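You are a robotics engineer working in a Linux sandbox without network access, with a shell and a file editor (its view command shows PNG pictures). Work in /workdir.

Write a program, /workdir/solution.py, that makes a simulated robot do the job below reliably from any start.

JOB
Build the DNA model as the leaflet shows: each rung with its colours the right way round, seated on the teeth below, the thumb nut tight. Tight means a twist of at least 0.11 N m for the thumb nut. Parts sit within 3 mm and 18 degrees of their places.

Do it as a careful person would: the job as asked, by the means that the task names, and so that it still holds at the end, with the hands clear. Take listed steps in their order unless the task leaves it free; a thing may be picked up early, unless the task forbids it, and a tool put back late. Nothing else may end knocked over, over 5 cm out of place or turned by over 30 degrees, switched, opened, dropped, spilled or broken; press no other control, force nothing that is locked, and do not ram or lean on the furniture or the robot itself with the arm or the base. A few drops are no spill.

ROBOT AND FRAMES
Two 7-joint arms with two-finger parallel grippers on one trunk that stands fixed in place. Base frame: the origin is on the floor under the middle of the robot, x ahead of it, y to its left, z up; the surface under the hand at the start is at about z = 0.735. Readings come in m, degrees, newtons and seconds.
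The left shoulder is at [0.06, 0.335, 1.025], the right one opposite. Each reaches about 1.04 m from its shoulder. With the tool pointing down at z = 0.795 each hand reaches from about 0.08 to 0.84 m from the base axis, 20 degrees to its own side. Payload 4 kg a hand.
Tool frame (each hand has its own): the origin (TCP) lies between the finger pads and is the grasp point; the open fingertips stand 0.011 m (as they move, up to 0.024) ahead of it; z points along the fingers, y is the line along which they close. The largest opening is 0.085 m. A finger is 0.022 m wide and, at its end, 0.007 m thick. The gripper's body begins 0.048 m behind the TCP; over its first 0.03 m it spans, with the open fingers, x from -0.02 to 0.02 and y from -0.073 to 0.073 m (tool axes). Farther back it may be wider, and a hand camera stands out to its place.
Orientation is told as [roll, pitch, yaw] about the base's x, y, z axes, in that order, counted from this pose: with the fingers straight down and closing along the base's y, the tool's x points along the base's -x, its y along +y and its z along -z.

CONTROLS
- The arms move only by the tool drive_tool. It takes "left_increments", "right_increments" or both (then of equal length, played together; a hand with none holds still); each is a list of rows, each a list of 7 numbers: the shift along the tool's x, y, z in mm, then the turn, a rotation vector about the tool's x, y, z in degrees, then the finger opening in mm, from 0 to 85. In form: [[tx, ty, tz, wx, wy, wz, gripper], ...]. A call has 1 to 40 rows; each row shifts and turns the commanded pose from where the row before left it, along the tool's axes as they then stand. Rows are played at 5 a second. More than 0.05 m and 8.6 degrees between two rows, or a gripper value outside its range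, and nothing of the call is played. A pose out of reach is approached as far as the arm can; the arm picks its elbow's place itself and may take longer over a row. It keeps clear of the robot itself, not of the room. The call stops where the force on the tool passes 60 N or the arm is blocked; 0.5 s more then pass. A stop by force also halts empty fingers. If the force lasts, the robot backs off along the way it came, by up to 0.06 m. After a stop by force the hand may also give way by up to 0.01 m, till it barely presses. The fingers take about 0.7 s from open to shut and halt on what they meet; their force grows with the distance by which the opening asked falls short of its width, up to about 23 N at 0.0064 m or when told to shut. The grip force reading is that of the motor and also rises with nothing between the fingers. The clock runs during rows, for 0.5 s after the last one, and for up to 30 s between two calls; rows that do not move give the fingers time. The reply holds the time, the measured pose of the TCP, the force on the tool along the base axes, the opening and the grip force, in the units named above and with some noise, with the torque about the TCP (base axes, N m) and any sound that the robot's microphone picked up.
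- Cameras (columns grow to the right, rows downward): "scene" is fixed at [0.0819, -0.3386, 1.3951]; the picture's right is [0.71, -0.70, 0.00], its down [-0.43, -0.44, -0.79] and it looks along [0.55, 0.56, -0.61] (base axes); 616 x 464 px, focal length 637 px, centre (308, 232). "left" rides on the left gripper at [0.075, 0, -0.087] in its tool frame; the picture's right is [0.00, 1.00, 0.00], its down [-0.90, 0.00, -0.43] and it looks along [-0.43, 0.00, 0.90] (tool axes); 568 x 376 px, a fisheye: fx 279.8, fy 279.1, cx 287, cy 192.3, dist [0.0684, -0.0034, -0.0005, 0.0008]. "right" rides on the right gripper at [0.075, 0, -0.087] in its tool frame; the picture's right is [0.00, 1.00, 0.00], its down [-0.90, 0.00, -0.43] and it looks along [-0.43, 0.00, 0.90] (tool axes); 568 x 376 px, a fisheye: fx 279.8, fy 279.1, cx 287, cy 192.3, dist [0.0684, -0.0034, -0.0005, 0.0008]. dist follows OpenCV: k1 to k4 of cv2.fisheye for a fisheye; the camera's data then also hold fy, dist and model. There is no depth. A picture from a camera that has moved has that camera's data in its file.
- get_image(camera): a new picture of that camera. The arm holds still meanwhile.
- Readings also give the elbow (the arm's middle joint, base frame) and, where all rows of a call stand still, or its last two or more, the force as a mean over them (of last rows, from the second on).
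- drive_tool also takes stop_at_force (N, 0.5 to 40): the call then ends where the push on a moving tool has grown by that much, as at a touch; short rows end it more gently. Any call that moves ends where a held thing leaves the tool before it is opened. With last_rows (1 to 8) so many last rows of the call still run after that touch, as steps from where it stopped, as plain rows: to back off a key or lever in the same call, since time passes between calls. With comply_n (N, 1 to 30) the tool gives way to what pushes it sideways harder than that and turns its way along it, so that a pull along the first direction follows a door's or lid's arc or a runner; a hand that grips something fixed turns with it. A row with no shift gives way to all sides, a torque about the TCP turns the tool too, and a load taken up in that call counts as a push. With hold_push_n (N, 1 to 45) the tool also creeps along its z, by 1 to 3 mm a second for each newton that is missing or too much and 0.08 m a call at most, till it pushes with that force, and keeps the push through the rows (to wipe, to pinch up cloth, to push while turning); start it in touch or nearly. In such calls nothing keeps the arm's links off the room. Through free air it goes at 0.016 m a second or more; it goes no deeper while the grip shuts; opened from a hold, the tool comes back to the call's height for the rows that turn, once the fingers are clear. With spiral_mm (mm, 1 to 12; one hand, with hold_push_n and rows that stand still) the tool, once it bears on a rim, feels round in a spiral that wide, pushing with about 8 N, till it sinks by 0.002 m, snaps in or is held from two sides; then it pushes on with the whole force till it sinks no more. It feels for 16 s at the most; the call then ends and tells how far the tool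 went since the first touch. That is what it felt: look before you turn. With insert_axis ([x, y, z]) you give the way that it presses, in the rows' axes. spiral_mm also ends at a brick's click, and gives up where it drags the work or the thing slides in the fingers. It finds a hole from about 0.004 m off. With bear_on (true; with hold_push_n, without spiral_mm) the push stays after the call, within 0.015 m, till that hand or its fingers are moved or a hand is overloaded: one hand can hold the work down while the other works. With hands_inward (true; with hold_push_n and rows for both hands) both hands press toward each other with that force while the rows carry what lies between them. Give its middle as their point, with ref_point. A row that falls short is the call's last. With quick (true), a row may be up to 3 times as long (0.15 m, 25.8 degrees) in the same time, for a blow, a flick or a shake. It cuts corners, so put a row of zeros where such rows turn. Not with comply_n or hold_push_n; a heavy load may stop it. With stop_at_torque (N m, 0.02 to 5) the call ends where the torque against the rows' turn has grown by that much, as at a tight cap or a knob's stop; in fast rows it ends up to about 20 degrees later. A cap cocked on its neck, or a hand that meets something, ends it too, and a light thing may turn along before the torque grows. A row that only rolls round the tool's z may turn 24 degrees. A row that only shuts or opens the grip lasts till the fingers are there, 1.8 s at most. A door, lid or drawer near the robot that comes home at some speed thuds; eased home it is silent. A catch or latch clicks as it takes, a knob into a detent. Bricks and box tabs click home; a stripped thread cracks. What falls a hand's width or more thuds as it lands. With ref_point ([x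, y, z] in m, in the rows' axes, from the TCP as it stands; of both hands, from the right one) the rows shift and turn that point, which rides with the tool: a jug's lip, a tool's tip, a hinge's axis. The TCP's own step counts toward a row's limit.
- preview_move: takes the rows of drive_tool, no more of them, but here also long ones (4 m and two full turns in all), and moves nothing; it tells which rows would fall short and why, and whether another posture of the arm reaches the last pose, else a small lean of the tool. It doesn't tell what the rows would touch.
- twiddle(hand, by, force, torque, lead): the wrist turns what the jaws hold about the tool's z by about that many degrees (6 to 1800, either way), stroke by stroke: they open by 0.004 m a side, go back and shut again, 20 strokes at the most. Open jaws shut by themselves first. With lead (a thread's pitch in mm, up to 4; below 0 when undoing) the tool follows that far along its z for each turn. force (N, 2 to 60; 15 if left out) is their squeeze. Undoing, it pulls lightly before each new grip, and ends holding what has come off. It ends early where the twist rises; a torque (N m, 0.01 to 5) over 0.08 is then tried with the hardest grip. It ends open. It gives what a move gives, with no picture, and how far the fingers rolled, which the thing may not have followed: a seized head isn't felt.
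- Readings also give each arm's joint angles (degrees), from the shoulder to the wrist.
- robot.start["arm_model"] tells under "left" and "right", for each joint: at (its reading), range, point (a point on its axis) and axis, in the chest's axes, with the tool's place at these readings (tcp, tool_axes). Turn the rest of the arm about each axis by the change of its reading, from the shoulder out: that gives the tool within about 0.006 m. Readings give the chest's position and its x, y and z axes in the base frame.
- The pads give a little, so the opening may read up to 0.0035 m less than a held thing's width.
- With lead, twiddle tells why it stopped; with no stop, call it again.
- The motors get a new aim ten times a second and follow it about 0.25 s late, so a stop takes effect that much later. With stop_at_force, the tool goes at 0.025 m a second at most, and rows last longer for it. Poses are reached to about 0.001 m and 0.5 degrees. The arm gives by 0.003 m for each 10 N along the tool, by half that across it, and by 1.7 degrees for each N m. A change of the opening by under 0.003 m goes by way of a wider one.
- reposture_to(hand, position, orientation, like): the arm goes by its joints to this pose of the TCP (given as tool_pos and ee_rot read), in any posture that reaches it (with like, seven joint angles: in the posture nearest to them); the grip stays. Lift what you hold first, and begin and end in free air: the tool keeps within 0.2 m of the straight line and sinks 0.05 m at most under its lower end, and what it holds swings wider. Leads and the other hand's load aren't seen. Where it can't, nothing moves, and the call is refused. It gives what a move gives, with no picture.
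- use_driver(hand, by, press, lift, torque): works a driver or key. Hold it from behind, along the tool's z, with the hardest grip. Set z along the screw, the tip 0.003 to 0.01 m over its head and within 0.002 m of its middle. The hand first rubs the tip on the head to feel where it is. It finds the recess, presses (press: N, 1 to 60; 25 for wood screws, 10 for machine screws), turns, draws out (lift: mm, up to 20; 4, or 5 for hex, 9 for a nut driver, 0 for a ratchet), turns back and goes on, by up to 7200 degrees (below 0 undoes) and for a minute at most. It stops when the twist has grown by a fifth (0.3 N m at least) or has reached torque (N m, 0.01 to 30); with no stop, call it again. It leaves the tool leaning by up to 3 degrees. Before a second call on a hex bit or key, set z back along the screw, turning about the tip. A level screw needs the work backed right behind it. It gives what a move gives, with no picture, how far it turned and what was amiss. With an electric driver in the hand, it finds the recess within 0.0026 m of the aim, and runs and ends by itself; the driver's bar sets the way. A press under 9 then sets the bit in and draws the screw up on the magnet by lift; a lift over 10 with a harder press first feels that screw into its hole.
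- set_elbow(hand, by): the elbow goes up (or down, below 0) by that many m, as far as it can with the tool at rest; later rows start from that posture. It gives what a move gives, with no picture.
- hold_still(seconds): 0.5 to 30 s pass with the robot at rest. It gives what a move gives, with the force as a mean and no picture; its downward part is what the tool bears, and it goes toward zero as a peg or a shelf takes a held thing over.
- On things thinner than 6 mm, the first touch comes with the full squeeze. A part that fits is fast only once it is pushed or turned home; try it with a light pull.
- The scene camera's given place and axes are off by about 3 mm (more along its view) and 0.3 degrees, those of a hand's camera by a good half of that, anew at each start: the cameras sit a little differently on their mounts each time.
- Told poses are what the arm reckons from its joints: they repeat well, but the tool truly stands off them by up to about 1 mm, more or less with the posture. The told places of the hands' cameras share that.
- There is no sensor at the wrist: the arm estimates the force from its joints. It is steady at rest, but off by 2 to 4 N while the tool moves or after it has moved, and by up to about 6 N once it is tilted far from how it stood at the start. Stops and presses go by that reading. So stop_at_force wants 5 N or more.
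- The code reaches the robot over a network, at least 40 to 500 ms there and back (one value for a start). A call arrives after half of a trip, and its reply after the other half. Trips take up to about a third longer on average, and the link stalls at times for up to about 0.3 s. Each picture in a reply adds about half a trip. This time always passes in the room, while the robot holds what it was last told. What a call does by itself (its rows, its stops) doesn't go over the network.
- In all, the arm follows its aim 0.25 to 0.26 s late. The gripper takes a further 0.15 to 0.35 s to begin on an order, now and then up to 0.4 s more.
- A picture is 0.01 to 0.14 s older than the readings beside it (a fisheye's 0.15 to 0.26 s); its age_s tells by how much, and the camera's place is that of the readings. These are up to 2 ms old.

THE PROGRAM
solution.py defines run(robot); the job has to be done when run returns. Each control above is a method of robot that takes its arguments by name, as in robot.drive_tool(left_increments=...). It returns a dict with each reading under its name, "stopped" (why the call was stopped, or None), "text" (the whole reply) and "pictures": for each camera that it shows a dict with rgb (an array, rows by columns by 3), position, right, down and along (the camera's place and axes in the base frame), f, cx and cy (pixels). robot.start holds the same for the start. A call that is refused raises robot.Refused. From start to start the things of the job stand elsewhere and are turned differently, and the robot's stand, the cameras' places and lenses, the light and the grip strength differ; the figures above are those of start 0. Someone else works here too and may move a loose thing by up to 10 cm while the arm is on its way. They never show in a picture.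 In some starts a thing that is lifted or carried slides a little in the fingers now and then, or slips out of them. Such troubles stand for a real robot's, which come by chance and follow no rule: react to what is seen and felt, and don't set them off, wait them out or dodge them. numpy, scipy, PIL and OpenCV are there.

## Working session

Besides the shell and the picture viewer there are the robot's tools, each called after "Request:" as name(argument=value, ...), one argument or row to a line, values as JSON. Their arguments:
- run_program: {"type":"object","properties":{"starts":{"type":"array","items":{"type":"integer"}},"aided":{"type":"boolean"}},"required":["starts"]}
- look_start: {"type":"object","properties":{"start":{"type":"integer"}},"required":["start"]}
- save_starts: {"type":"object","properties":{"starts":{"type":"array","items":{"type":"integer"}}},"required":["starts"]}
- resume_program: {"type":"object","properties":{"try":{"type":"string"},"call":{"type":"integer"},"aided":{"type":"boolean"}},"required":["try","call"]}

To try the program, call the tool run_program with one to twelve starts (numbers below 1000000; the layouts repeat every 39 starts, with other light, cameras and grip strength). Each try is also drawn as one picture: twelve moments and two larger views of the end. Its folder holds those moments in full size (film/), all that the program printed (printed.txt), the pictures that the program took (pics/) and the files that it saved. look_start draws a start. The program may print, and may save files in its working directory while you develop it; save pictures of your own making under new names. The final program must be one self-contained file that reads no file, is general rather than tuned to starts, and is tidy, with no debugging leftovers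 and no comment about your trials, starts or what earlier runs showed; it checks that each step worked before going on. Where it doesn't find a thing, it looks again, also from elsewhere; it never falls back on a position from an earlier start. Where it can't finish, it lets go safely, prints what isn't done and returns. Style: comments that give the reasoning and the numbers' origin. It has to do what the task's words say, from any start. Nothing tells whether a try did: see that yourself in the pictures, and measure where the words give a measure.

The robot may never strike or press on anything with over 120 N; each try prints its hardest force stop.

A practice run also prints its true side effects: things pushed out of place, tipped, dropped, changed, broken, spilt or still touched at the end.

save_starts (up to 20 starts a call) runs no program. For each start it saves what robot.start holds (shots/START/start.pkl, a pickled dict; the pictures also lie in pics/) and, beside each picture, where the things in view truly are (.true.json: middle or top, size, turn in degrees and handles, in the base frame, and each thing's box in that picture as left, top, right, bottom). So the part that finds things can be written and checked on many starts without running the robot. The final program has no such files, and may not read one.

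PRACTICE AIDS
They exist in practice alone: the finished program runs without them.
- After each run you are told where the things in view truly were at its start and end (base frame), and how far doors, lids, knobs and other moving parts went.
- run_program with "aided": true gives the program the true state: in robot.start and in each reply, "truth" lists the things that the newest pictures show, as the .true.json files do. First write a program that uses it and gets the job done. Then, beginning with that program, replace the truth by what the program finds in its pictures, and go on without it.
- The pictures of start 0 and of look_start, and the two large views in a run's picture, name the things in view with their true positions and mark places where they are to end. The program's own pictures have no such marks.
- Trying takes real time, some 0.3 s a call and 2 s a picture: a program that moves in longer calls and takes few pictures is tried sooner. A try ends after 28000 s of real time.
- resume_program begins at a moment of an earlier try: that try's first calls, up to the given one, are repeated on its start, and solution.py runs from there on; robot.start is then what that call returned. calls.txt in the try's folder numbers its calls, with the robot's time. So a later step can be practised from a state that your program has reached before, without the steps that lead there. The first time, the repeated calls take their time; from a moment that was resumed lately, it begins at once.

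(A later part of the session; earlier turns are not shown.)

```bash
cd /workdir; for s in 2 13 25 32 18 23 24 29; do echo == $s; grep -E "^ *[0-9.]+ (SET|LOOK|nut|poke|met|closed|down|examine|FLIP|UNFLIP|repost|REFUSED|END|BUILD|move st)" runs/021_start$s/log.txt | sed -E "s/\[\('helix.*//; s/stopped in row [0-9]+ \((left|right) hand\)://; s/; the commanded.*//; s/examine.*TRUE/examine/; s/met \[array.*\)\]/met/" | cut -c1-150 | awk 'BEGIN{n=0} /FLIP|repost|REFUSED|END/{print;next} {n++; if(n<=21)print}'; done
```

```text
== 2
  62.2 examine thumb nut d=[-0.8, 0.8, -0.5] yaw 2.0 tilt 22
  69.7 closed 0.0299 35.9 [-0.7  0.   0.9]
  88.9 down [0.1, 0.4, 0.1, 0.1, -0.0, 0.2] [-1.7 -3.2 -1.7]
  99.1 repostured [-101.1   31.4 -107.7  111.5   29.9   81.   -64. ] [300.7, -450.5, 1028.7, 179.7, 0.5, -49.1] None
 163.1 examine thumb nut d=[1.3, 0.5, -0.4] yaw 124.0 tilt 0
 171.6 closed 0.0299 35.4 [-2.5  0.6  1.1]
 174.5 SET {'looks': 0, 'sets': 1} [([0.374, 0.149, 0.742], 0)]
 191.3 poke [0. 0. 0.] [-0.5  0.  -7. ] [-1.3 -0.8  0.7]
 251.5 nut 26 [572.9, 143.6, 949.8, 0.0, 0.0, 0.0] 1.0 gap 6.6 
 251.5 LOOK 1 [([0.573, 0.144, 0.95], 0)]
 258.5 closed 0.0299 36.0 [-2.9 -2.1  1.5]
 287.9 met [-2.2, 0.1, 3.6] [-0.2, -4.4, 2.8]
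 289.9 closed 0.0299 36.1 [-1.5 -4.8  1. ]
 319.2 down [-0.9, -0.5, -2.4, 0.1, -0.3, 0.2] [-1.4 -0.5  3.2]
 393.1 examine 35 nut [375.9, 148.6, 741.8, -0.1, 0.3, -0.0] 0 0.89 [ 2.5 -0.3 -0.1] 
 401.2 closed 0.0299 35.8 [-1.9  0.3  0.3]
 404.1 SET {'looks': 1, 'sets': 2} []
 422.8 poke [0. 0. 0.] [ 0.5 -0.5 -6.8] [-1.8 -0.9  1.9]
 480.8 SETBACK the nut is not on the rod
 515.9 SETBACK no hand can get at the next part
 581.1 examine green and d=[111.4, 7.2, 6.8] yaw -91.0 tilt 0
 581.1 SETBACK a part is no longer where it was
 673.1 repostured [-105.9   24.7 -104.9  111.5   24.7   76.8  126.9] [301.7, -449.7, 1029.3, -179.7, -0.1, 133.4] None
 798.0 FLIP right [-103.6   29.9 -107.8  111.8   28.4   79.5  120.9] [27.8, 8.1, 79.9, 106.9, 171.8, -71.9, -9.8]
 798.0 repostured [ 70.5 -30.3  65.7 114.8 116.9  -0.3  30.4] [595.5, -378.7, 1286.0, 101.4, 28.9, 109.2] None
 798.0 repostured [ 70.5 -30.3  65.7 114.7 116.9  -0.3  30.4] [595.5, -378.7, 1286.0, 101.4, 29.0, 109.2] None
 798.0 repostured [ 51.1  35.7 121.2 114.9 150.  -86.3  30.9] [299.0, -448.4, 1029.7, 179.9, -0.2, 133.0] None
 798.0 UNFLIP
 818.7 repostured [-114.3   17.6 -103.7  111.7  109.2   74.6    7.8] [354.9, -756.6, 1322.9, 93.4, 24.2, 11.9] None
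 818.7 repostured [-114.3   17.5 -103.7  111.7  109.2   74.6    7.8] [355.0, -756.4, 1323.1, 93.3, 24.2, 11.8] None
 818.7 repostured [-101.3   33.1 -109.6  111.9   31.    81.6   17.5] [299.2, -449.7, 1029.5, -179.7, -0.3, 34.2] None
 818.7 END [-101.3   33.1 -109.6  111.9   31.    81.6   17.5] [299.2, -449.7, 1029.5, -179.7, -0.3, 34.2]
== 13
  10.3 repostured [-104.2   36.7  -99.1  104.    35.8   84.   114.4] [300.4, 549.5, 1028.0, -179.6, -0.5, -115.7] None
  67.4 examine thumb nut d=[-1.8, -0.5, -0.7] yaw -46.0 tilt 20
  74.9 closed 0.0301 29.3 [ 0.4 -0.2  0. ]
  94.7 down [-0.3, 0.1, 0.0, -0.3, -0.2, 0.2] [-2.4 -0.7 -0.2]
 106.0 repostured [-101.7   31.7 -108.6  111.8   29.9   81.1  -36.1] [297.4, -449.9, 1028.9, -179.9, 0.5, -20.9] None
 163.9 examine thumb nut d=[-0.0, 0.6, -0.1] yaw 75.0 tilt 0
 172.7 closed 0.0287 29.5 [ 0.  -1.3 -0.2]
 175.6 SET {'looks': 0, 'sets': 1} [([0.424, -0.2, 0.742], 0)]
 194.3 poke [0. 0. 0.] [ 1.  -0.4 -7.8] [ 1.  -3.  -0.1]
 258.3 nut 26 [521.6, 79.6, 949.6, 0.0, 0.0, -0.0] 0.98 gap 6.3 
 258.3 LOOK 1 [([0.521, 0.079, 0.95], 0)]
 265.3 closed 0.0287 30.1 [ 1.4 -1.6 -1.1]
 296.1 met [2.9, 0.1, -1.5] [-4.6, -1.0, 1.0]
 298.7 closed 0.029 29.8 [-6.6 -0.8 -0.2]
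 323.9 down [0.1, -0.0, 0.9, -0.1, 0.3, -0.0] [-0.9 -1.8 -0.7]
 382.1 examine 35 nut [424.1, -197.5, 741.3, 1.6, 1.1, 0.0] 0 0.94 [ 1.   1.3 -1.1] 
 390.5 closed 0.0287 30.1 [ 0.4 -0.6 -0.4]
 393.7 SET {'looks': 1, 'sets': 2} []
 411.4 poke [0. 0. 0.] [-0.5  0.3 -6.6] [ 1.2 -2.2  0.3]
 472.6 SETBACK the nut is not on the rod
 527.9 examine green and d=[113.5, 87.9, 21.9] yaw 59.0 tilt 0
 527.9 SETBACK a part is no longer where it was
 588.8 examine green and d=[119.7, 79.6, 11.0] yaw 59.0 tilt 0
 871.6 FLIP left [ -98.2   49.3 -110.4  104.1   45.4   95.6   99.9] [27.8, 8.1, 79.9, 106.9, 171.8, -71.9, -9.8]
 871.6 repostured [ 65.4 -22.4  87.  107.3  81.6 -38.   43.3] [596.6, 461.0, 1371.3, -83.6, 9.1, -105.6] None
 871.6 repostured [ 65.4 -23.4  86.1 107.4  81.9 -36.7  43.7] [595.9, 461.3, 1371.2, -83.6, 9.1, -105.6] None
 871.6 repostured [ 26.1   8.5  78.2 107.1 171.4 -71.5  -9.5] [301.6, 549.2, 1028.7, 179.9, -0.1, -115.7] None
 871.6 UNFLIP
 894.4 repostured [-68.9   5.4 -28.  104.5 105.5  56.8 -41.5] [273.1, 861.2, 1338.6, -90.3, -18.6, 4.9] None
 894.4 repostured [-68.9   5.4 -28.  104.5 105.5  56.8 -41.5] [273.1, 861.4, 1338.2, -90.3, -18.6, 4.9] None
 894.4 repostured [-105.6   34.4  -97.7  104.1   34.    82.5  -22.3] [299.0, 550.2, 1028.8, 179.6, 0.0, 23.5] None
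 894.4 END [-105.6   34.4  -97.7  104.1   34.    82.5  -22.3] [299.0, 550.2, 1028.8, 179.6, 0.0, 23.5]
== 25
   9.4 repostured [-104.6   36.6  -99.8  104.1   36.1   84.2  114.3] [300.1, 550.1, 1030.1, -179.8, 0.1, -115.9] None
  72.2 examine thumb nut d=[-0.4, 0.2, -2.3] yaw 124.0 tilt 16
  85.7 examine thumb nut d=[-0.5, 0.0, -2.1] yaw 124.0 tilt 16
  93.6 closed 0.03 32.8 [-1.4  0.4  1. ]
  96.4 SET {'looks': 0, 'sets': 1} [([0.649, -0.204, 0.754], 16)]
 108.9 SETBACK the part has slid in the fingers
 123.0 down [-0.2, -0.1, -0.7, 0.1, -0.4, -0.1] [-0.9 -1.6  4.2]
 185.5 examine thumb nut d=[0.8, -0.0, -1.5] yaw 7.0 tilt 0
 193.2 closed 0.0296 32.7 [-0.1 -0.7 -1. ]
 196.6 SET {'looks': 0, 'sets': 2} [([0.576, 0.1, 0.742], 0)]
 213.7 poke [0. 0. 0.] [-0.2 -0.3 -6.9] [ 0.1 -1.5 -1. ]
 266.3 nut 30 [390.5, 121.6, 949.4, 0.1, -0.0, -0.0] 0.98 gap 6.1 
 266.3 LOOK 1 [([0.389, 0.122, 0.95], 0)]
 272.8 closed 0.0296 33.0 [-0.4 -1.3  1. ]
 304.5 met [0.0, 1.3, -2.0] [-2.4, -2.5, 3.9]
 306.8 closed 0.0296 32.9 [-4.6 -2.4  4.5]
 331.8 down [-0.4, -0.0, -0.4, -0.1, 0.2, 0.1] [-0.8  0.   2.4]
 400.1 examine 39 nut [375.1, -98.5, 739.9, 1.6, -1.6, -0.0] 0 0.95 [ 1.7  0.9 -1.9] 
 407.3 closed 0.0296 32.5 [-0.4  0.  -0.3]
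 410.2 SET {'looks': 1, 'sets': 3} []
 430.8 poke [0. 0. 0.] [ 0.   0.  -7.3] [ 1.5 -1.5  0. ]
 482.5 SETBACK the nut is not on the rod
 791.3 FLIP left [ -99.5   47.  -109.   104.4   43.9   93.5  101.6] [27.8, 8.1, 79.9, 106.9, 171.8, -71.9, -9.8]
 791.3 repostured [ 64.2 -20.3  87.9 107.3  82.  -37.6  43.5] [599.5, 469.2, 1362.3, -85.7, 11.1, -103.9] None
 791.3 repostured [ 64.3 -21.   87.3 107.3  82.3 -36.8  43.6] [599.3, 469.9, 1362.0, -85.6, 11.0, -103.8] None
 791.3 repostured [ 28.2   8.3  80.5 107.3 171.4 -71.6  -9.6] [300.0, 548.1, 1029.9, 180.0, -0.1, -115.5] None
 791.3 UNFLIP
 813.4 repostured [-78.2   6.3 -38.8 104.6 108.   62.4 -40.2] [258.4, 857.3, 1352.5, -87.3, -16.6, 6.9] None
 813.4 repostured [-78.2   6.3 -38.8 104.6 108.   62.4 -40.2] [258.4, 857.5, 1352.2, -87.3, -16.5, 6.9] None
 813.4 repostured [-105.2   34.2  -97.7  104.2   34.3   82.5  -23.3] [300.1, 549.7, 1029.3, -179.9, -0.1, 24.1] None
 813.4 END [-105.2   34.2  -97.7  104.2   34.3   82.5  -23.3] [300.1, 549.7, 1029.3, -179.9, -0.1, 24.1]
== 32
   9.8 repostured [-104.5   36.5  -99.9  104.1   36.1   84.   114.3] [301.1, 549.3, 1030.4, -179.6, 0.2, -116.0] None
  49.4 move stand [682.4, 76.5, 735.0, 0.0, 0.0, 96.9] [-0.011   0.0191  0.    ]
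  77.8 closed 0.0076 27.8 [-1.5  0.6  0.4]
 128.8 examine thumb nut d=[0.4, -1.6, -0.5] yaw 5.0 tilt 18
 136.2 closed 0.0292 27.9 [0.5 0.  1.8]
 156.7 down [-0.3, 0.5, -0.4, 0.1, -0.0, -0.1] [-1.  -2.1  2. ]
 166.4 repostured [-101.8   31.8 -108.5  111.7   29.8   80.8  -61.3] [301.7, -450.7, 1029.6, -179.6, 0.5, -46.4] None
 228.0 examine thumb nut d=[0.1, 0.7, -0.6] yaw 121.0 tilt 0
 236.1 closed 0.03 27.6 [ 0.  -0.5  0.9]
 238.8 SET {'looks': 0, 'sets': 1} [([0.373, 0.101, 0.742], 0)]
 258.6 poke [0. 0. 0.] [-0.6  0.  -8.4] [-1.8 -0.1 -1.3]
 313.9 nut 34 [670.6, 98.7, 949.1, -0.0, -0.0, -0.0] 0.87 gap 5.9 
 313.9 LOOK 1 [([0.671, 0.098, 0.95], 0)]
 320.9 closed 0.03 28.3 [0.7 0.5 1.7]
 354.3 met [4.4, 1.2, -2.8] [-2.7, -4.0, 0.7]
 356.8 closed 0.03 28.2 [-0.8 -4.2  1.4]
 384.5 down [0.4, 0.0, 1.0, 0.0, 0.3, 0.2] [ 1.3 -0.4  0.9]
 454.3 examine thumb nut d=[-0.3, 0.9, -0.8] yaw 29.0 tilt 180
 461.7 closed 0.03 28.0 [ 1.1 -1.5  0. ]
 464.7 SET {'looks': 1, 'sets': 2} [([0.372, 0.102, 0.742], 180)]
 489.9 met [3.7, 1.4, 0.4] [-2.8, -3.2, 3.0]
 491.6 closed 0.0292 28.1 [-2.4 -2.6  3. ]
 517.2 down [-0.3, -0.3, -0.4, 0.1, 0.1, -0.0] [3.4 0.  1.8]
 527.8 repostured [-101.7   32.4 -109.9  111.8   30.8   81.9   -1.2] [299.4, -451.3, 1032.2, 179.9, 0.1, 15.2] None
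 685.5 FLIP right [ -83.3   55.4 -124.2  112.6   44.   101.7   75.7] [-98, 40, -108, 108, -143, -87, 0]
 685.5 repostured [ -82.5   56.1 -124.8  112.5 -167.3    0.1  -73.3] [506.4, -234.2, 1408.3, 76.5, -14.6, 139.7] None
 685.5 repostured [ -82.5   56.1 -124.8  112.5 -167.2    0.1  -73.3] [506.5, -234.2, 1408.3, 76.5, -14.5, 139.7] None
 685.5 repostured [-115.8   17.9 -105.4  112.3 -162.5  -73.   -54.2] [298.7, -450.9, 1029.9, 179.4, -0.1, 121.3] None
 685.5 UNFLIP
== 18
  61.4 examine thumb nut d=[-0.5, 1.0, -0.6] yaw 175.0 tilt 0
  68.5 closed 0.0295 32.5 [-1.4 -0.7 -0.7]
  70.9 SET {'looks': 0, 'sets': 1} [([0.716, -0.199, 0.742], 0)]
  86.7 poke [0. 0. 0.] [-0.5  0.5 -8. ] [2.5 1.1 0.8]
 145.3 nut 18 [680.1, 150.3, 949.6, 0.0, 0.0, -0.0] 0.87 gap 6.2 
 145.3 LOOK 1 [([0.68, 0.151, 0.95], 0)]
 151.8 closed 0.0293 32.8 [ 1.3 -0.8  0.9]
 186.7 met [2.5, -0.4, 0.0] [-0.7, -0.2, 1.4]
 188.6 closed 0.0288 32.3 [-0.3  0.   1.6]
 212.8 down [0.4, 0.3, -4.7, -0.3, 0.2, 0.2] [-0.4 -5.2  7.4]
 224.0 repostured [-101.1   32.7 -109.5  112.    31.    81.5    7.6] [300.3, -449.6, 1029.0, 180.0, 0.0, 24.5] None
 286.6 examine 27 nut [373.6, 151.0, 741.5, 0.3, -2.2, -0.0] 0 0.99 [ 1.4 -0.2 -1.2] 
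 293.7 closed 0.0288 33.4 [-0.7 -1.8  0.6]
 296.1 SET {'looks': 1, 'sets': 2} []
 314.1 poke [0. 0. 0.] [-0.1  0.1 -6.4] [ 2.4 -0.5  0.4]
 367.3 SETBACK the nut is not on the rod
 416.8 examine green and d=[-298.6, -22.1, 1.3] yaw -160.0 tilt 0
 416.8 SETBACK a part is no longer where it was
 452.2 SETBACK no hand can get at the next part
 488.6 SETBACK the right arm cannot reach [ 0.18 -0.47  0.83]
 546.4 examine green and d=[-315.2, -237.0, -7.5] yaw -160.0 tilt 0
 546.4 SETBACK a part is no longer where it was
 767.2 FLIP left [ -99.2   48.1 -109.7  104.3   44.7   94.4  100.9] [-98, 40, -108, 108, -143, -87, 0]
 767.2 repostured [ -90.2    7.8  -52.8  104.6 -103.9   55.8 -142.7] [593.4, 466.4, 1367.2, -84.8, 9.9, -104.7] None
 767.2 repostured [ -90.2    7.8  -52.8  104.6 -103.9   55.8 -142.7] [593.5, 465.9, 1367.0, -84.8, 9.9, -104.7] None
 767.2 repostured [-107.6   23.   -86.9  104.3 -156.5  -75.5  -49.9] [297.8, 549.0, 1029.0, -179.7, -0.1, -115.2] None
 767.2 UNFLIP
== 23
  40.5 move stand [724.5, 238.3, 735.0, 0.0, 0.0, 122.8] [-0.0191 -0.011   0.    ]
  68.1 closed 0.0075 33.0 [-0.1 -0.4  0.2]
 111.8 repostured [-106.3   27.  -107.6  112.    26.3   77.7  124.5] [299.2, -448.8, 1031.0, 179.7, 0.3, 133.6] None
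 125.7 examine thumb nut d=[-1.4, 0.3, -0.6] yaw -90.0 tilt 0
 131.8 closed 0.0299 32.7 [ 0.9 -0.6  0.4]
 134.2 SET {'looks': 0, 'sets': 1} [([0.713, -0.065, 0.758], 0)]
 149.7 poke [0. 0. 0.] [ 0.  -0.5 -7.6] [-1.4 -0.3  0.8]
 198.1 nut 26 [710.5, 227.5, 950.3, -0.1, 0.0, -0.0] 0.94 gap 6.9 
 198.1 LOOK 1 [([0.709, 0.226, 0.95], 0)]
 204.0 closed 0.0299 32.6 [ 1.1  0.  -0.2]
 232.8 met [-1.7, -2.5, 2.2] [-4.8, -0.1, -2.4]
 234.3 closed 0.0299 32.8 [-6.3 -0.5 -2.1]
 255.2 down [-0.7, -0.3, 0.1, 0.0, 0.0, 0.3] [-0.6  0.1  0.9]
 265.0 repostured [-100.9   32.7 -109.6  111.9   31.1   81.7   34.2] [300.0, -450.2, 1030.1, 179.9, 0.2, 51.3] None
 325.8 examine 35 nut [426.2, -199.9, 740.4, 1.3, -0.9, -0.0] 0 0.95 [ 2.9 -0.1 -2. ] 
 332.1 closed 0.0299 32.7 [-1.7 -0.5  0.6]
 334.4 SET {'looks': 1, 'sets': 2} []
 356.9 poke [0. 0. 0.] [ 0.3 -0.4 -7.2] [-0.7 -0.2  0.1]
 408.0 SETBACK the nut is not on the rod
 438.2 SETBACK no hand can get at the next part
 494.6 examine green and d=[154.1, 57.8, 4.6] yaw -90.0 tilt 0
 494.6 SETBACK a part is no longer where it was
 527.0 SETBACK no hand can get at the next part
 719.4 FLIP left [-101.    46.  -108.   104.7   43.2   91.7  103.7] [27.8, 8.1, 79.9, 106.9, 171.8, -71.9, -9.8]
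 719.4 repostured [ 63.9 -22.9  85.6 107.5  84.2 -32.8  45.2] [598.5, 480.3, 1354.1, -87.1, 12.9, -102.5] None
 719.4 repostured [ 63.9 -22.9  85.6 107.5  84.2 -32.8  45.2] [598.5, 480.4, 1353.9, -87.1, 12.9, -102.4] None
 719.4 repostured [ 26.6   7.6  78.7 107.6 171.8 -70.9  -9.7] [299.7, 549.9, 1028.9, -179.6, 0.1, -115.7] None
 719.4 UNFLIP
 739.8 repostured [-79.1   6.3 -39.8 104.6 105.5  55.6 -44.4] [288.3, 859.4, 1327.7, -92.3, -22.1, 2.9] None
 739.8 repostured [-79.    6.3 -39.8 104.7 105.5  55.6 -44.4] [288.2, 859.5, 1327.4, -92.3, -22.1, 2.9] None
 739.8 repostured [-105.2   34.6  -98.1  104.2   34.5   82.5  -23.3] [301.6, 549.4, 1030.0, 179.9, -0.3, 23.9] None
 739.8 END [-105.2   34.6  -98.1  104.2   34.5   82.5  -23.3] [301.6, 549.4, 1030.0, 179.9, -0.3, 23.9]
== 24
  62.9 examine thumb nut d=[-0.3, 1.2, -2.3] yaw -90.0 tilt 0
  69.3 closed 0.03 44.4 [-1.2 -0.3  2. ]
  72.3 SET {'looks': 0, 'sets': 1} [([0.66, -0.152, 0.758], 0)]
  91.2 poke [0. 0. 0.] [ 1.5 -0.6 -4.8] [ 1.4 -0.6  3.6]
 145.4 nut 18 [544.9, 140.6, 949.2, 0.0, -0.0, -0.0] 1.0 gap 6.0 
 145.4 LOOK 1 [([0.545, 0.141, 0.95], 0)]
 151.2 closed 0.0297 44.5 [ 0.6 -0.9 -1. ]
 183.3 met [0.2, -1.3, -2.1] [1.0, 1.1, 2.2]
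 184.7 closed 0.0297 44.7 [3.5 0.7 2.1]
 209.3 down [-0.5, -0.1, -1.6, 0.1, 0.2, -0.2] [-0.1 -2.1  3.4]
 218.7 repostured [-100.9   32.7 -108.9  111.7   30.6   81.4    1.1] [301.7, -449.3, 1029.0, -179.5, -0.1, 17.4] None
 276.6 examine thumb nut d=[-0.1, -0.6, -0.6] yaw 173.0 tilt 180
 283.7 closed 0.0297 45.2 [ 0.9  0.3 -0.9]
 286.1 SET {'looks': 1, 'sets': 2} [([0.376, 0.2, 0.742], 180)]
 311.7 met [1.8, -2.1, -3.5] [2.3, 0.3, 2.0]
 313.6 closed 0.0297 44.6 [-0.3  0.6  1.7]
 336.6 down [0.3, 0.1, -0.9, -0.1, 0.1, 0.3] [-1.2 -0.8  0.5]
 397.1 examine thumb nut d=[0.2, -0.7, -0.4] yaw -173.0 tilt 0
 404.1 closed 0.0297 45.2 [-1.3 -1.5 -0.9]
 407.5 SET {'looks': 1, 'sets': 3} [([0.376, 0.101, 0.742], 0)]
 423.6 poke [0. 0. 0.] [-0.7  0.  -7.7] [-1.7 -0.3 -3.8]
 472.4 nut 46 [543.7, 142.6, 949.3, 0.0, -0.0, -0.0] 0.99 gap 6.2 
 476.1 FLIP left [-87.5   7.5 -49.6 104.2   5.8  71.2 -18.2] [-98, 40, -108, 108, -143, -87, 0]
 476.1 repostured [-89.6   7.9 -52.1 104.  -48.7   0.9  35.8] [537.5, 718.1, 1238.9, 136.1, -62.7, 82.2] None
 476.1 repostured [-89.6   7.9 -52.1 104.  -48.7   0.9  35.8] [537.6, 717.9, 1238.9, 136.1, -62.7, 82.2] None
 476.1 repostured [ -92.    59.3 -120.   104.3 -129.1 -106.6   98.7] [298.2, 548.7, 1030.4, 179.8, 0.1, 54.6] None
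 476.1 UNFLIP
== 29
   8.6 repostured [-104.2   36.5  -99.3  103.9   36.    84.4  114.3] [299.7, 550.4, 1029.5, -180.0, -0.2, -115.7] None
  63.6 examine thumb nut d=[0.5, -1.5, -0.8] yaw 115.0 tilt 0
  70.4 closed 0.0297 23.0 [ 0.5 -0.9 -1.1]
  73.1 SET {'looks': 0, 'sets': 1} [([0.676, -0.186, 0.75], 0)]
  89.3 poke [0. 0. 0.] [ 0.2  1.  -6.7] [ 2.8 -0.5 -0.6]
 145.1 nut 18 [658.0, 147.6, 950.3, 0.0, -0.0, 0.0] 1.0 gap 6.7 
 145.1 LOOK 1 [([0.658, 0.148, 0.95], 0)]
 151.7 closed 0.0301 23.1 [ 1.6 -1.8 -0.9]
 185.4 met [0.2, 0.0, -1.0] [-0.8, -0.2, -0.5]
 187.6 closed 0.0301 22.4 [ 1.5 -0.8  0.5]
 207.1 SETBACK the right arm was stopped:  the held thing left the tool
 212.8 repostured [-101.3   31.9 -109.2  111.5   30.5   81.6  -14.5] [300.5, -451.5, 1030.9, 179.7, 0.2, 1.5] None
 272.0 examine thumb nut d=[0.6, -1.2, 0.1] yaw 129.0 tilt 180
 279.1 closed 0.0297 23.0 [ 0.3 -0.6  0.3]
 281.7 SET {'looks': 1, 'sets': 2} [([0.385, -0.093, 0.742], 180)]
 306.1 met [2.4, -0.4, -2.6] [0.1, 1.3, 0.2]
 307.7 closed 0.0297 22.8 [ 0.6  1.2 -2.9]
 331.9 down [-0.3, -0.1, -1.4, 0.0, -0.1, -0.0] [-1.1 -2.7  4.5]
 390.2 examine thumb nut d=[0.4, 0.4, -0.9] yaw -129.0 tilt 0
 397.0 closed 0.0297 22.6 [ 0.2 -2.4 -0.3]
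 399.5 SET {'looks': 1, 'sets': 3} [([0.374, 0.15, 0.742], 0)]
 418.6 poke [0. 0. 0.] [ 0.5  0.9 -7.1] [ 3.9 -1.2  1.2]
 470.3 nut 46 [656.9, 148.2, 950.3, 0.0, -0.0, 0.0] 1.0 gap 6.8 
 475.6 FLIP left [-88.3   8.2 -51.4 104.    6.6  70.9  -8.6] [27.8, 8.1, 79.9, 106.9, 171.8, -71.9, -9.8]
 475.6 repostured [-12.5   3.9  32.5 106.4  85.2 -11.2 -93.4] [543.9, 714.0, 1238.0, 153.2, -68.9, 62.4] None
 475.6 repostured [-12.4   3.9  32.5 106.4  85.1 -11.2 -93.3] [544.1, 713.9, 1237.8, 153.2, -68.9, 62.3] None
 475.6 repostured [  19.6   45.9  115.9  106.9  139.3  -95.6 -123. ] [301.6, 550.3, 1029.8, 179.8, -0.2, 43.5] None
 475.6 UNFLIP
```

```bash
cd /workdir && cat mk.py && wc -l src/*.py && cat src/e_hand.py
```

```text
import glob,sys,re
src=''.join(open(f).read() for f in sorted(glob.glob('/workdir/src/[a-z]_*.py')))
if 'final' in sys.argv:
    src=''.join(l for l in src.splitlines(True) if '#dbg' not in l)
else:
    src+=open('/workdir/src/dbg.py').read()
    for a in sys.argv[1:]: src+='\n'+open(a).read()
open('/workdir/solution.py','w').write(src)
compile(src,'s','exec'); print(len(src.splitlines()),'lines')
   168 src/a_geom.py
   130 src/b_models.py
   138 src/c_view.py
    81 src/collect1.py
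   317 src/d_scene.py
    22 src/dbg.py
   271 src/e_hand.py
   287 src/f_plan.py
   586 src/g_job.py
    18 src/v0.py
    35 src/xfault.py
    34 src/xflip.py
    35 src/xnut.py
    23 src/xprev.py
     5 src/xres.py
  2150 total


# ---------------------------------------------------------------- the arms

DOWN = np.diag([-1.0, 1.0, -1.0])
# With the TCP this high, the fingers and their load pass 40 mm over the rod.
SAFE_Z = 1.015
# With the TCP this high, a slanting rung still passes 20 mm over all that lies on the table.
LOW_Z = 0.855
# The first six joint angles of a waiting arm with its elbow up and a little outward.
AT_REST = [-98, 40, -108, 108, 37, 87]


class Setback(Exception):
    """A step did not go as meant; the caller makes the hands safe and looks again."""


class OutOfReach(Setback):
    """A part lies where no grip fits."""


def pointing_down(p, camera_side=180.0, lean=0.0):
    """A tool pose with its camera on that bearing, and the wrist leaning that way too."""
    return Pose(p, turn(UP, camera_side) @ turn(Y, lean) @ turn(X, 180))


def between(start, end, shift, swing):
    """Poses from just after start up to end, at most that far apart."""
    spin = Rotation.from_matrix(start.R.T @ end.R).as_rotvec()
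    count = max(np.linalg.norm(end.p - start.p) / shift, np.degrees(np.linalg.norm(spin)) / swing)
    shares = np.linspace(0, 1, int(count) + 2)[1:]
    return [Pose(start.p + s * (end.p - start.p), start.R @ Rotation.from_rotvec(s * spin).as_matrix()) for s in shares]


def along(path, shift, swing):
    return [pose for start, end in zip(path, path[1:]) for pose in between(start, end, shift, swing)]


def rows_for(path, opening):
    steps = [start.inverse() @ end for start, end in zip(path, path[1:])]
    return [[*map(float, 1000 * step.p), *map(float, Rotation.from_matrix(step.R).as_rotvec(degrees=True)),
             float(1000 * opening)] for step in steps]


class Hand:
    """One arm with its gripper and camera."""

    def __init__(self, robot, name):
        self.robot, self.name, self.side = robot, name, 1 if name == "left" else -1
        self.reply = robot.start
        self.opening = 0.085
        self.drift, self.mount_error, self.wood = np.zeros(3), np.zeros(3), np.ones(3)
        model = robot.start["arm_model"][name]
        shoulder, elbow, wrist = np.array(model["point"])[[1, 3, 5]]
        self.shoulder = shoulder + robot.start["chest position"]
        self.links = np.linalg.norm([elbow - shoulder, wrist - elbow, model["tcp"] - wrist], axis=1)
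        # Every trip goes by way of home, from where a straight move reaches all that the arm can.
        self.home = np.array([0.4, 0.12 + 0.25 * self.side, 1.03])
        self.grip_width = 0.0
        self.calibrated = self.parked = False
        self.way_out = []

    def call(self, control, **arguments):
        try:
            return getattr(self.robot, control)(**arguments)
        except self.robot.Refused as refusal:
            raise Setback(f"the robot refused {control}: {refusal}") from refusal

    def read(self, what):
        return np.array(self.reply[f"{self.name}_{what}"])

    @property
    def pose(self):
        """The tool's pose in the frame of the last picture, which the readings miss by up to 1 mm."""
        R = Rotation.from_euler("xyz", self.read("ee_rot"), degrees=True).as_matrix() @ DOWN
        return Pose(self.read("tool_pos") - self.drift, R)

    @property
    def width(self):
        return float(self.read("gripper_width"))

    @property
    def holding(self):
        """The thinnest grip, on a bar, reads over 5 mm."""
        return self.opening == 0 and self.width > 0.003

    def check_grip(self):
        """A part that slides to a thinner place, or leaves the rod between the pads, changes the width by over 3 mm."""
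        if not self.holding or abs(self.width - self.grip_width) > 0.003:
            raise Setback("the part slipped")

    def posture(self, tool, swivel=30):
        """For a tool pose: how far the arm is from its limits (0 at one of them), and joint 7's angle.

        The elbow is taken to stand up and that far outward; the arm likes to hold it at 30 degrees.
        """
        upper, fore, hand = self.links
        wrist = tool.p - hand * tool.R[:, 2]
        span = np.linalg.norm(wrist - self.shoulder)
        ahead = (wrist - self.shoulder) / span
        up = unit(UP - ahead * ahead[2])
        up = np.cos(np.radians(swivel)) * up - np.sin(np.radians(swivel)) * self.side * np.cross(ahead, up)
        c = np.clip((upper ** 2 + span ** 2 - fore ** 2) / (2 * upper * span), -1, 0.9999)
        upper_arm = c * ahead + np.sqrt(1 - c * c) * up
        forearm = wrist - self.shoulder - upper * upper_arm
        hinge = np.cross(forearm, tool.R[:, 2])
        joint5 = angle_between(np.cross(upper_arm, forearm), hinge)
        joint6 = angle_between(forearm, tool.R[:, 2])
        joint7 = wrap(180 + self.side * np.degrees(np.arctan2(hinge @ tool.R[:, 0], hinge @ tool.R[:, 1])))
        # One unit of ease is 0.1 m of reach or 25 degrees of a joint. Joint 6 near 0 locks the wrist.
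        # The last two terms keep the wrist off the other, parked hand and off the trunk.
        ease = min((upper + fore - 0.006 - span) / 0.1, (span - 0.27) / 0.1, (115 - joint6) / 25, (joint6 - 15) / 25,
                   (170 - joint5) / 25, (self.side * (wrist[1] - 0.05) + 0.3) / 0.1, (wrist[0] - 0.14) / 0.1)
        return ease, joint7

    def ease(self, tools):
        """The least ease over these poses. Where it is small, the arm helps itself by swinging its elbow."""
        ease = min(self.posture(tool)[0] for tool in tools)
        if -0.7 < ease < 0.3:
            ease = max(ease, *(min(0.3, *(self.posture(tool, swivel)[0] - 0.1 for tool in tools)) for swivel in (0, 60)))
        return ease

    def drawn_in(self, pose):
        """The pose, brought nearer to the shoulder if the arm could else not look from both sides of it."""
        inward = unit((self.shoulder - pose.p) * (1, 1, 0))
        options = []
        for back in (0, 0.02, 0.04, 0.06):
            near = pose.shifted(back * inward)
            options.append((self.ease([near @ Pose(0.04 * Y), near @ Pose(-0.04 * Y)]), near))
            if options[-1][0] > 0.1:
                break
        return max(options, key=lambda option: option[0])[1]

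    def upright(self, place, joint7):
        """The pose that points down at that place with joint 7 at that angle."""
        straight = self.posture(pointing_down(place))[1]
        return pointing_down(place, 180 + self.side * (straight - joint7))

    def home_pose(self):
        return self.upright(self.home, np.clip(self.read("joint angles")[6], -150, 150))

    def can(self, path):
        """Whether the arm itself says that it can follow these poses."""
        rows = rows_for([self.pose] + along([self.pose] + path, 0.5, 100), self.opening)
        return "fall short" not in self.call("preview_move", **{self.name + "_increments": rows})["text"]

    def drive(self, rows, **options):
        """Plays rows; tells whether all of them were played."""
        self.parked = False
        for first in range(0, len(rows), 40):
            self.reply = self.call("drive_tool", **{self.name + "_increments": rows[first:first + 40]}, **options)
            NOW[0] = self.reply["time"]  #dbg
            if self.reply["stopped"]:
                log("stopped", self.name, self.reply["stopped"], eul(self.pose), self.read("force"))  #dbg
                return False
        return True

    def move(self, *path, pace=0.04, rest=0, **options):
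        """Goes through the poses at pace metres a row, and stands still for rest more rows."""
        poses = [self.pose] + along([self.pose, *path], pace, 8)
        return self.drive(rows_for(poses + poses[-1:] * rest, self.opening), **options)

    def go(self, *path, **options):
        """A move that has to arrive."""
        if not self.move(*path, **options):
            raise Setback(f"the {self.name} arm was stopped: {self.reply['stopped']}")
        if np.linalg.norm(self.pose.p - path[-1].p) > 0.008:
            log("short", eul(self.pose), eul(path[-1]), self.read("force"), self.read("joint angles"))  #dbg
            raise Setback(f"the {self.name} arm fell short")

    def set_fingers(self, opening):
        self.opening = opening
        self.move(self.pose)

    def grasp(self):
        self.set_fingers(0)
        self.grip_width = self.width
        log("closed", self.width, self.read("grip_force"), self.read("force"))  #dbg
        if not self.holding:
            raise Setback("the fingers closed on nothing")

    def roll(self, by):
        """Rolls round the tool's own axis, which may go at up to 24 degrees a row."""
        count = int(abs(by) / 20) + 1
        self.drive([[0, 0, 0, 0, 0, float(by / count), 1000 * self.opening]] * count)

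    def leave(self):
        """Goes back up to the safe height, by the way it came down if there is one."""
        path = [pose for pose in self.way_out if pose.p[2] > self.pose.p[2] - 0.003] or [self.pose.at_height(SAFE_Z)]
        if self.pose.p[2] < SAFE_Z - 0.005 and not self.move(*path):
            raise Setback(f"the {self.name} arm was stopped on its way up: {self.reply['stopped']}")
        self.way_out = []

    def route(self, *path):
        """Poses at home that wind joint 7 so that the arm can go on through the path; None if there are none."""
        aim = self.posture(path[0])[1]
        for joint7 in (aim, aim - 360 * np.sign(aim)):
            # Joint 7 ends at 175 degrees, and the arm's own choice of elbow shifts it by up to 20.
            angles = np.clip([self.read("joint angles")[6], joint7], -155, 155)
            via = [self.upright(self.home, angle) for angle in np.linspace(*angles, 4)]
            if abs(joint7) < 230 and self.can([*via, *path]):
                return via
        return None

    def travel(self, *path, then=(), rest=0):
        """Goes to a path by way of home, in a posture from which it can go on through the poses in then."""
        self.leave()
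        via = self.route(*path, *then)
        if via is None:
            log("no route", [eul(p) for p in (*path, *then)], self.read("joint angles"))  #dbg
            raise Setback(f"the {self.name} arm cannot reach {np.round(path[-1].p, 2)}")
        self.way_out = list(path[::-1])
        self.go(*via, *path, rest=rest)

    def park(self):
        """Waits on its own side, at least 0.2 m from wherever the other wrist may go."""
        if self.parked:
            return
        joint7 = float(np.clip(self.read("joint angles")[6], -130, 130))
        self.travel(self.upright([0.3, 0.05 + 0.5 * self.side, 1.03], joint7))
        log("park", self.name, self.read("joint angles"))  #dbg
        # With its shoulder or its wrist the other way round, the arm would meet a joint's end over the table.
        if np.abs(self.read("joint angles")[:6] - AT_REST).max() > 100:
            rest = self.pose
            # Joint 6 can only change its sign by way of a pose in line with the forearm.
            for pose in [self.in_line()] * 2 * bool(self.read("joint angles")[5] < 0) + [rest]:
                with suppress(Setback):
                    self.reposture(pose, AT_REST + [joint7])
        self.parked = True

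    def in_line(self):
        """The tool's pose with the wrist held straight."""
        tool = self.pose
        wrist = tool.p - self.links[2] * tool.R[:, 2]
        ahead = unit(wrist - self.read("elbow"))
        swing = turn(unit(np.cross(tool.R[:, 2], ahead)), angle_between(tool.R[:, 2], ahead))
        return Pose(wrist + self.links[2] * ahead, swing @ tool.R)

    def reposture(self, pose, like):
        self.reply = self.call("reposture_to", hand=self.name, position=pose.p.tolist(), like=like,
                               orientation=Rotation.from_matrix(pose.R @ DOWN).as_euler("xyz", degrees=True).tolist())
        log("repostured", self.read("joint angles"), eul(self.pose), self.reply["stopped"])  #dbg

    def picture(self):
        reply = self.robot.get_image(camera=self.name); TRUTH[0] = reply.get("truth"); return reply["pictures"][self.name]  #dbg
        return self.call("get_image", camera=self.name)["pictures"][self.name]

    def look(self):
        view = View(self.picture(), self.width, self.mount_error, self.wood)
        self.drift = self.read("tool_pos") - view.tool.p
        keep(view, self)  #dbg
        return view

    def look_from(self, pose):
        """A picture is up to 0.26 s old, so the arm first stands still for two rows."""
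        self.go(pose, rest=2)
        return self.look()

    def look_twice(self, pose, apart=0.07):
        """A stereo pair, from either side of the pose."""
        return [self.look_from(pose @ Pose([0, side * apart / 2, 0])) for side in (1, -1)]

    def calibrate(self):
        """Over the bare front of the table: the wood's colour, and the camera's place on the hand."""
        self.travel(pointing_down([0.32, 0.19 * self.side, SAFE_Z]), rest=2)
        picture = self.picture()
        self.wood = np.median(picture["rgb"][100:220, 150:420].reshape(-1, 3), axis=0)
        self.mount_error = mount_error(picture, 0.085, self.wood)
        self.calibrated = True
        log("cal", self.name, self.wood, self.mount_error * 1000)  #dbg
        self.park()
```

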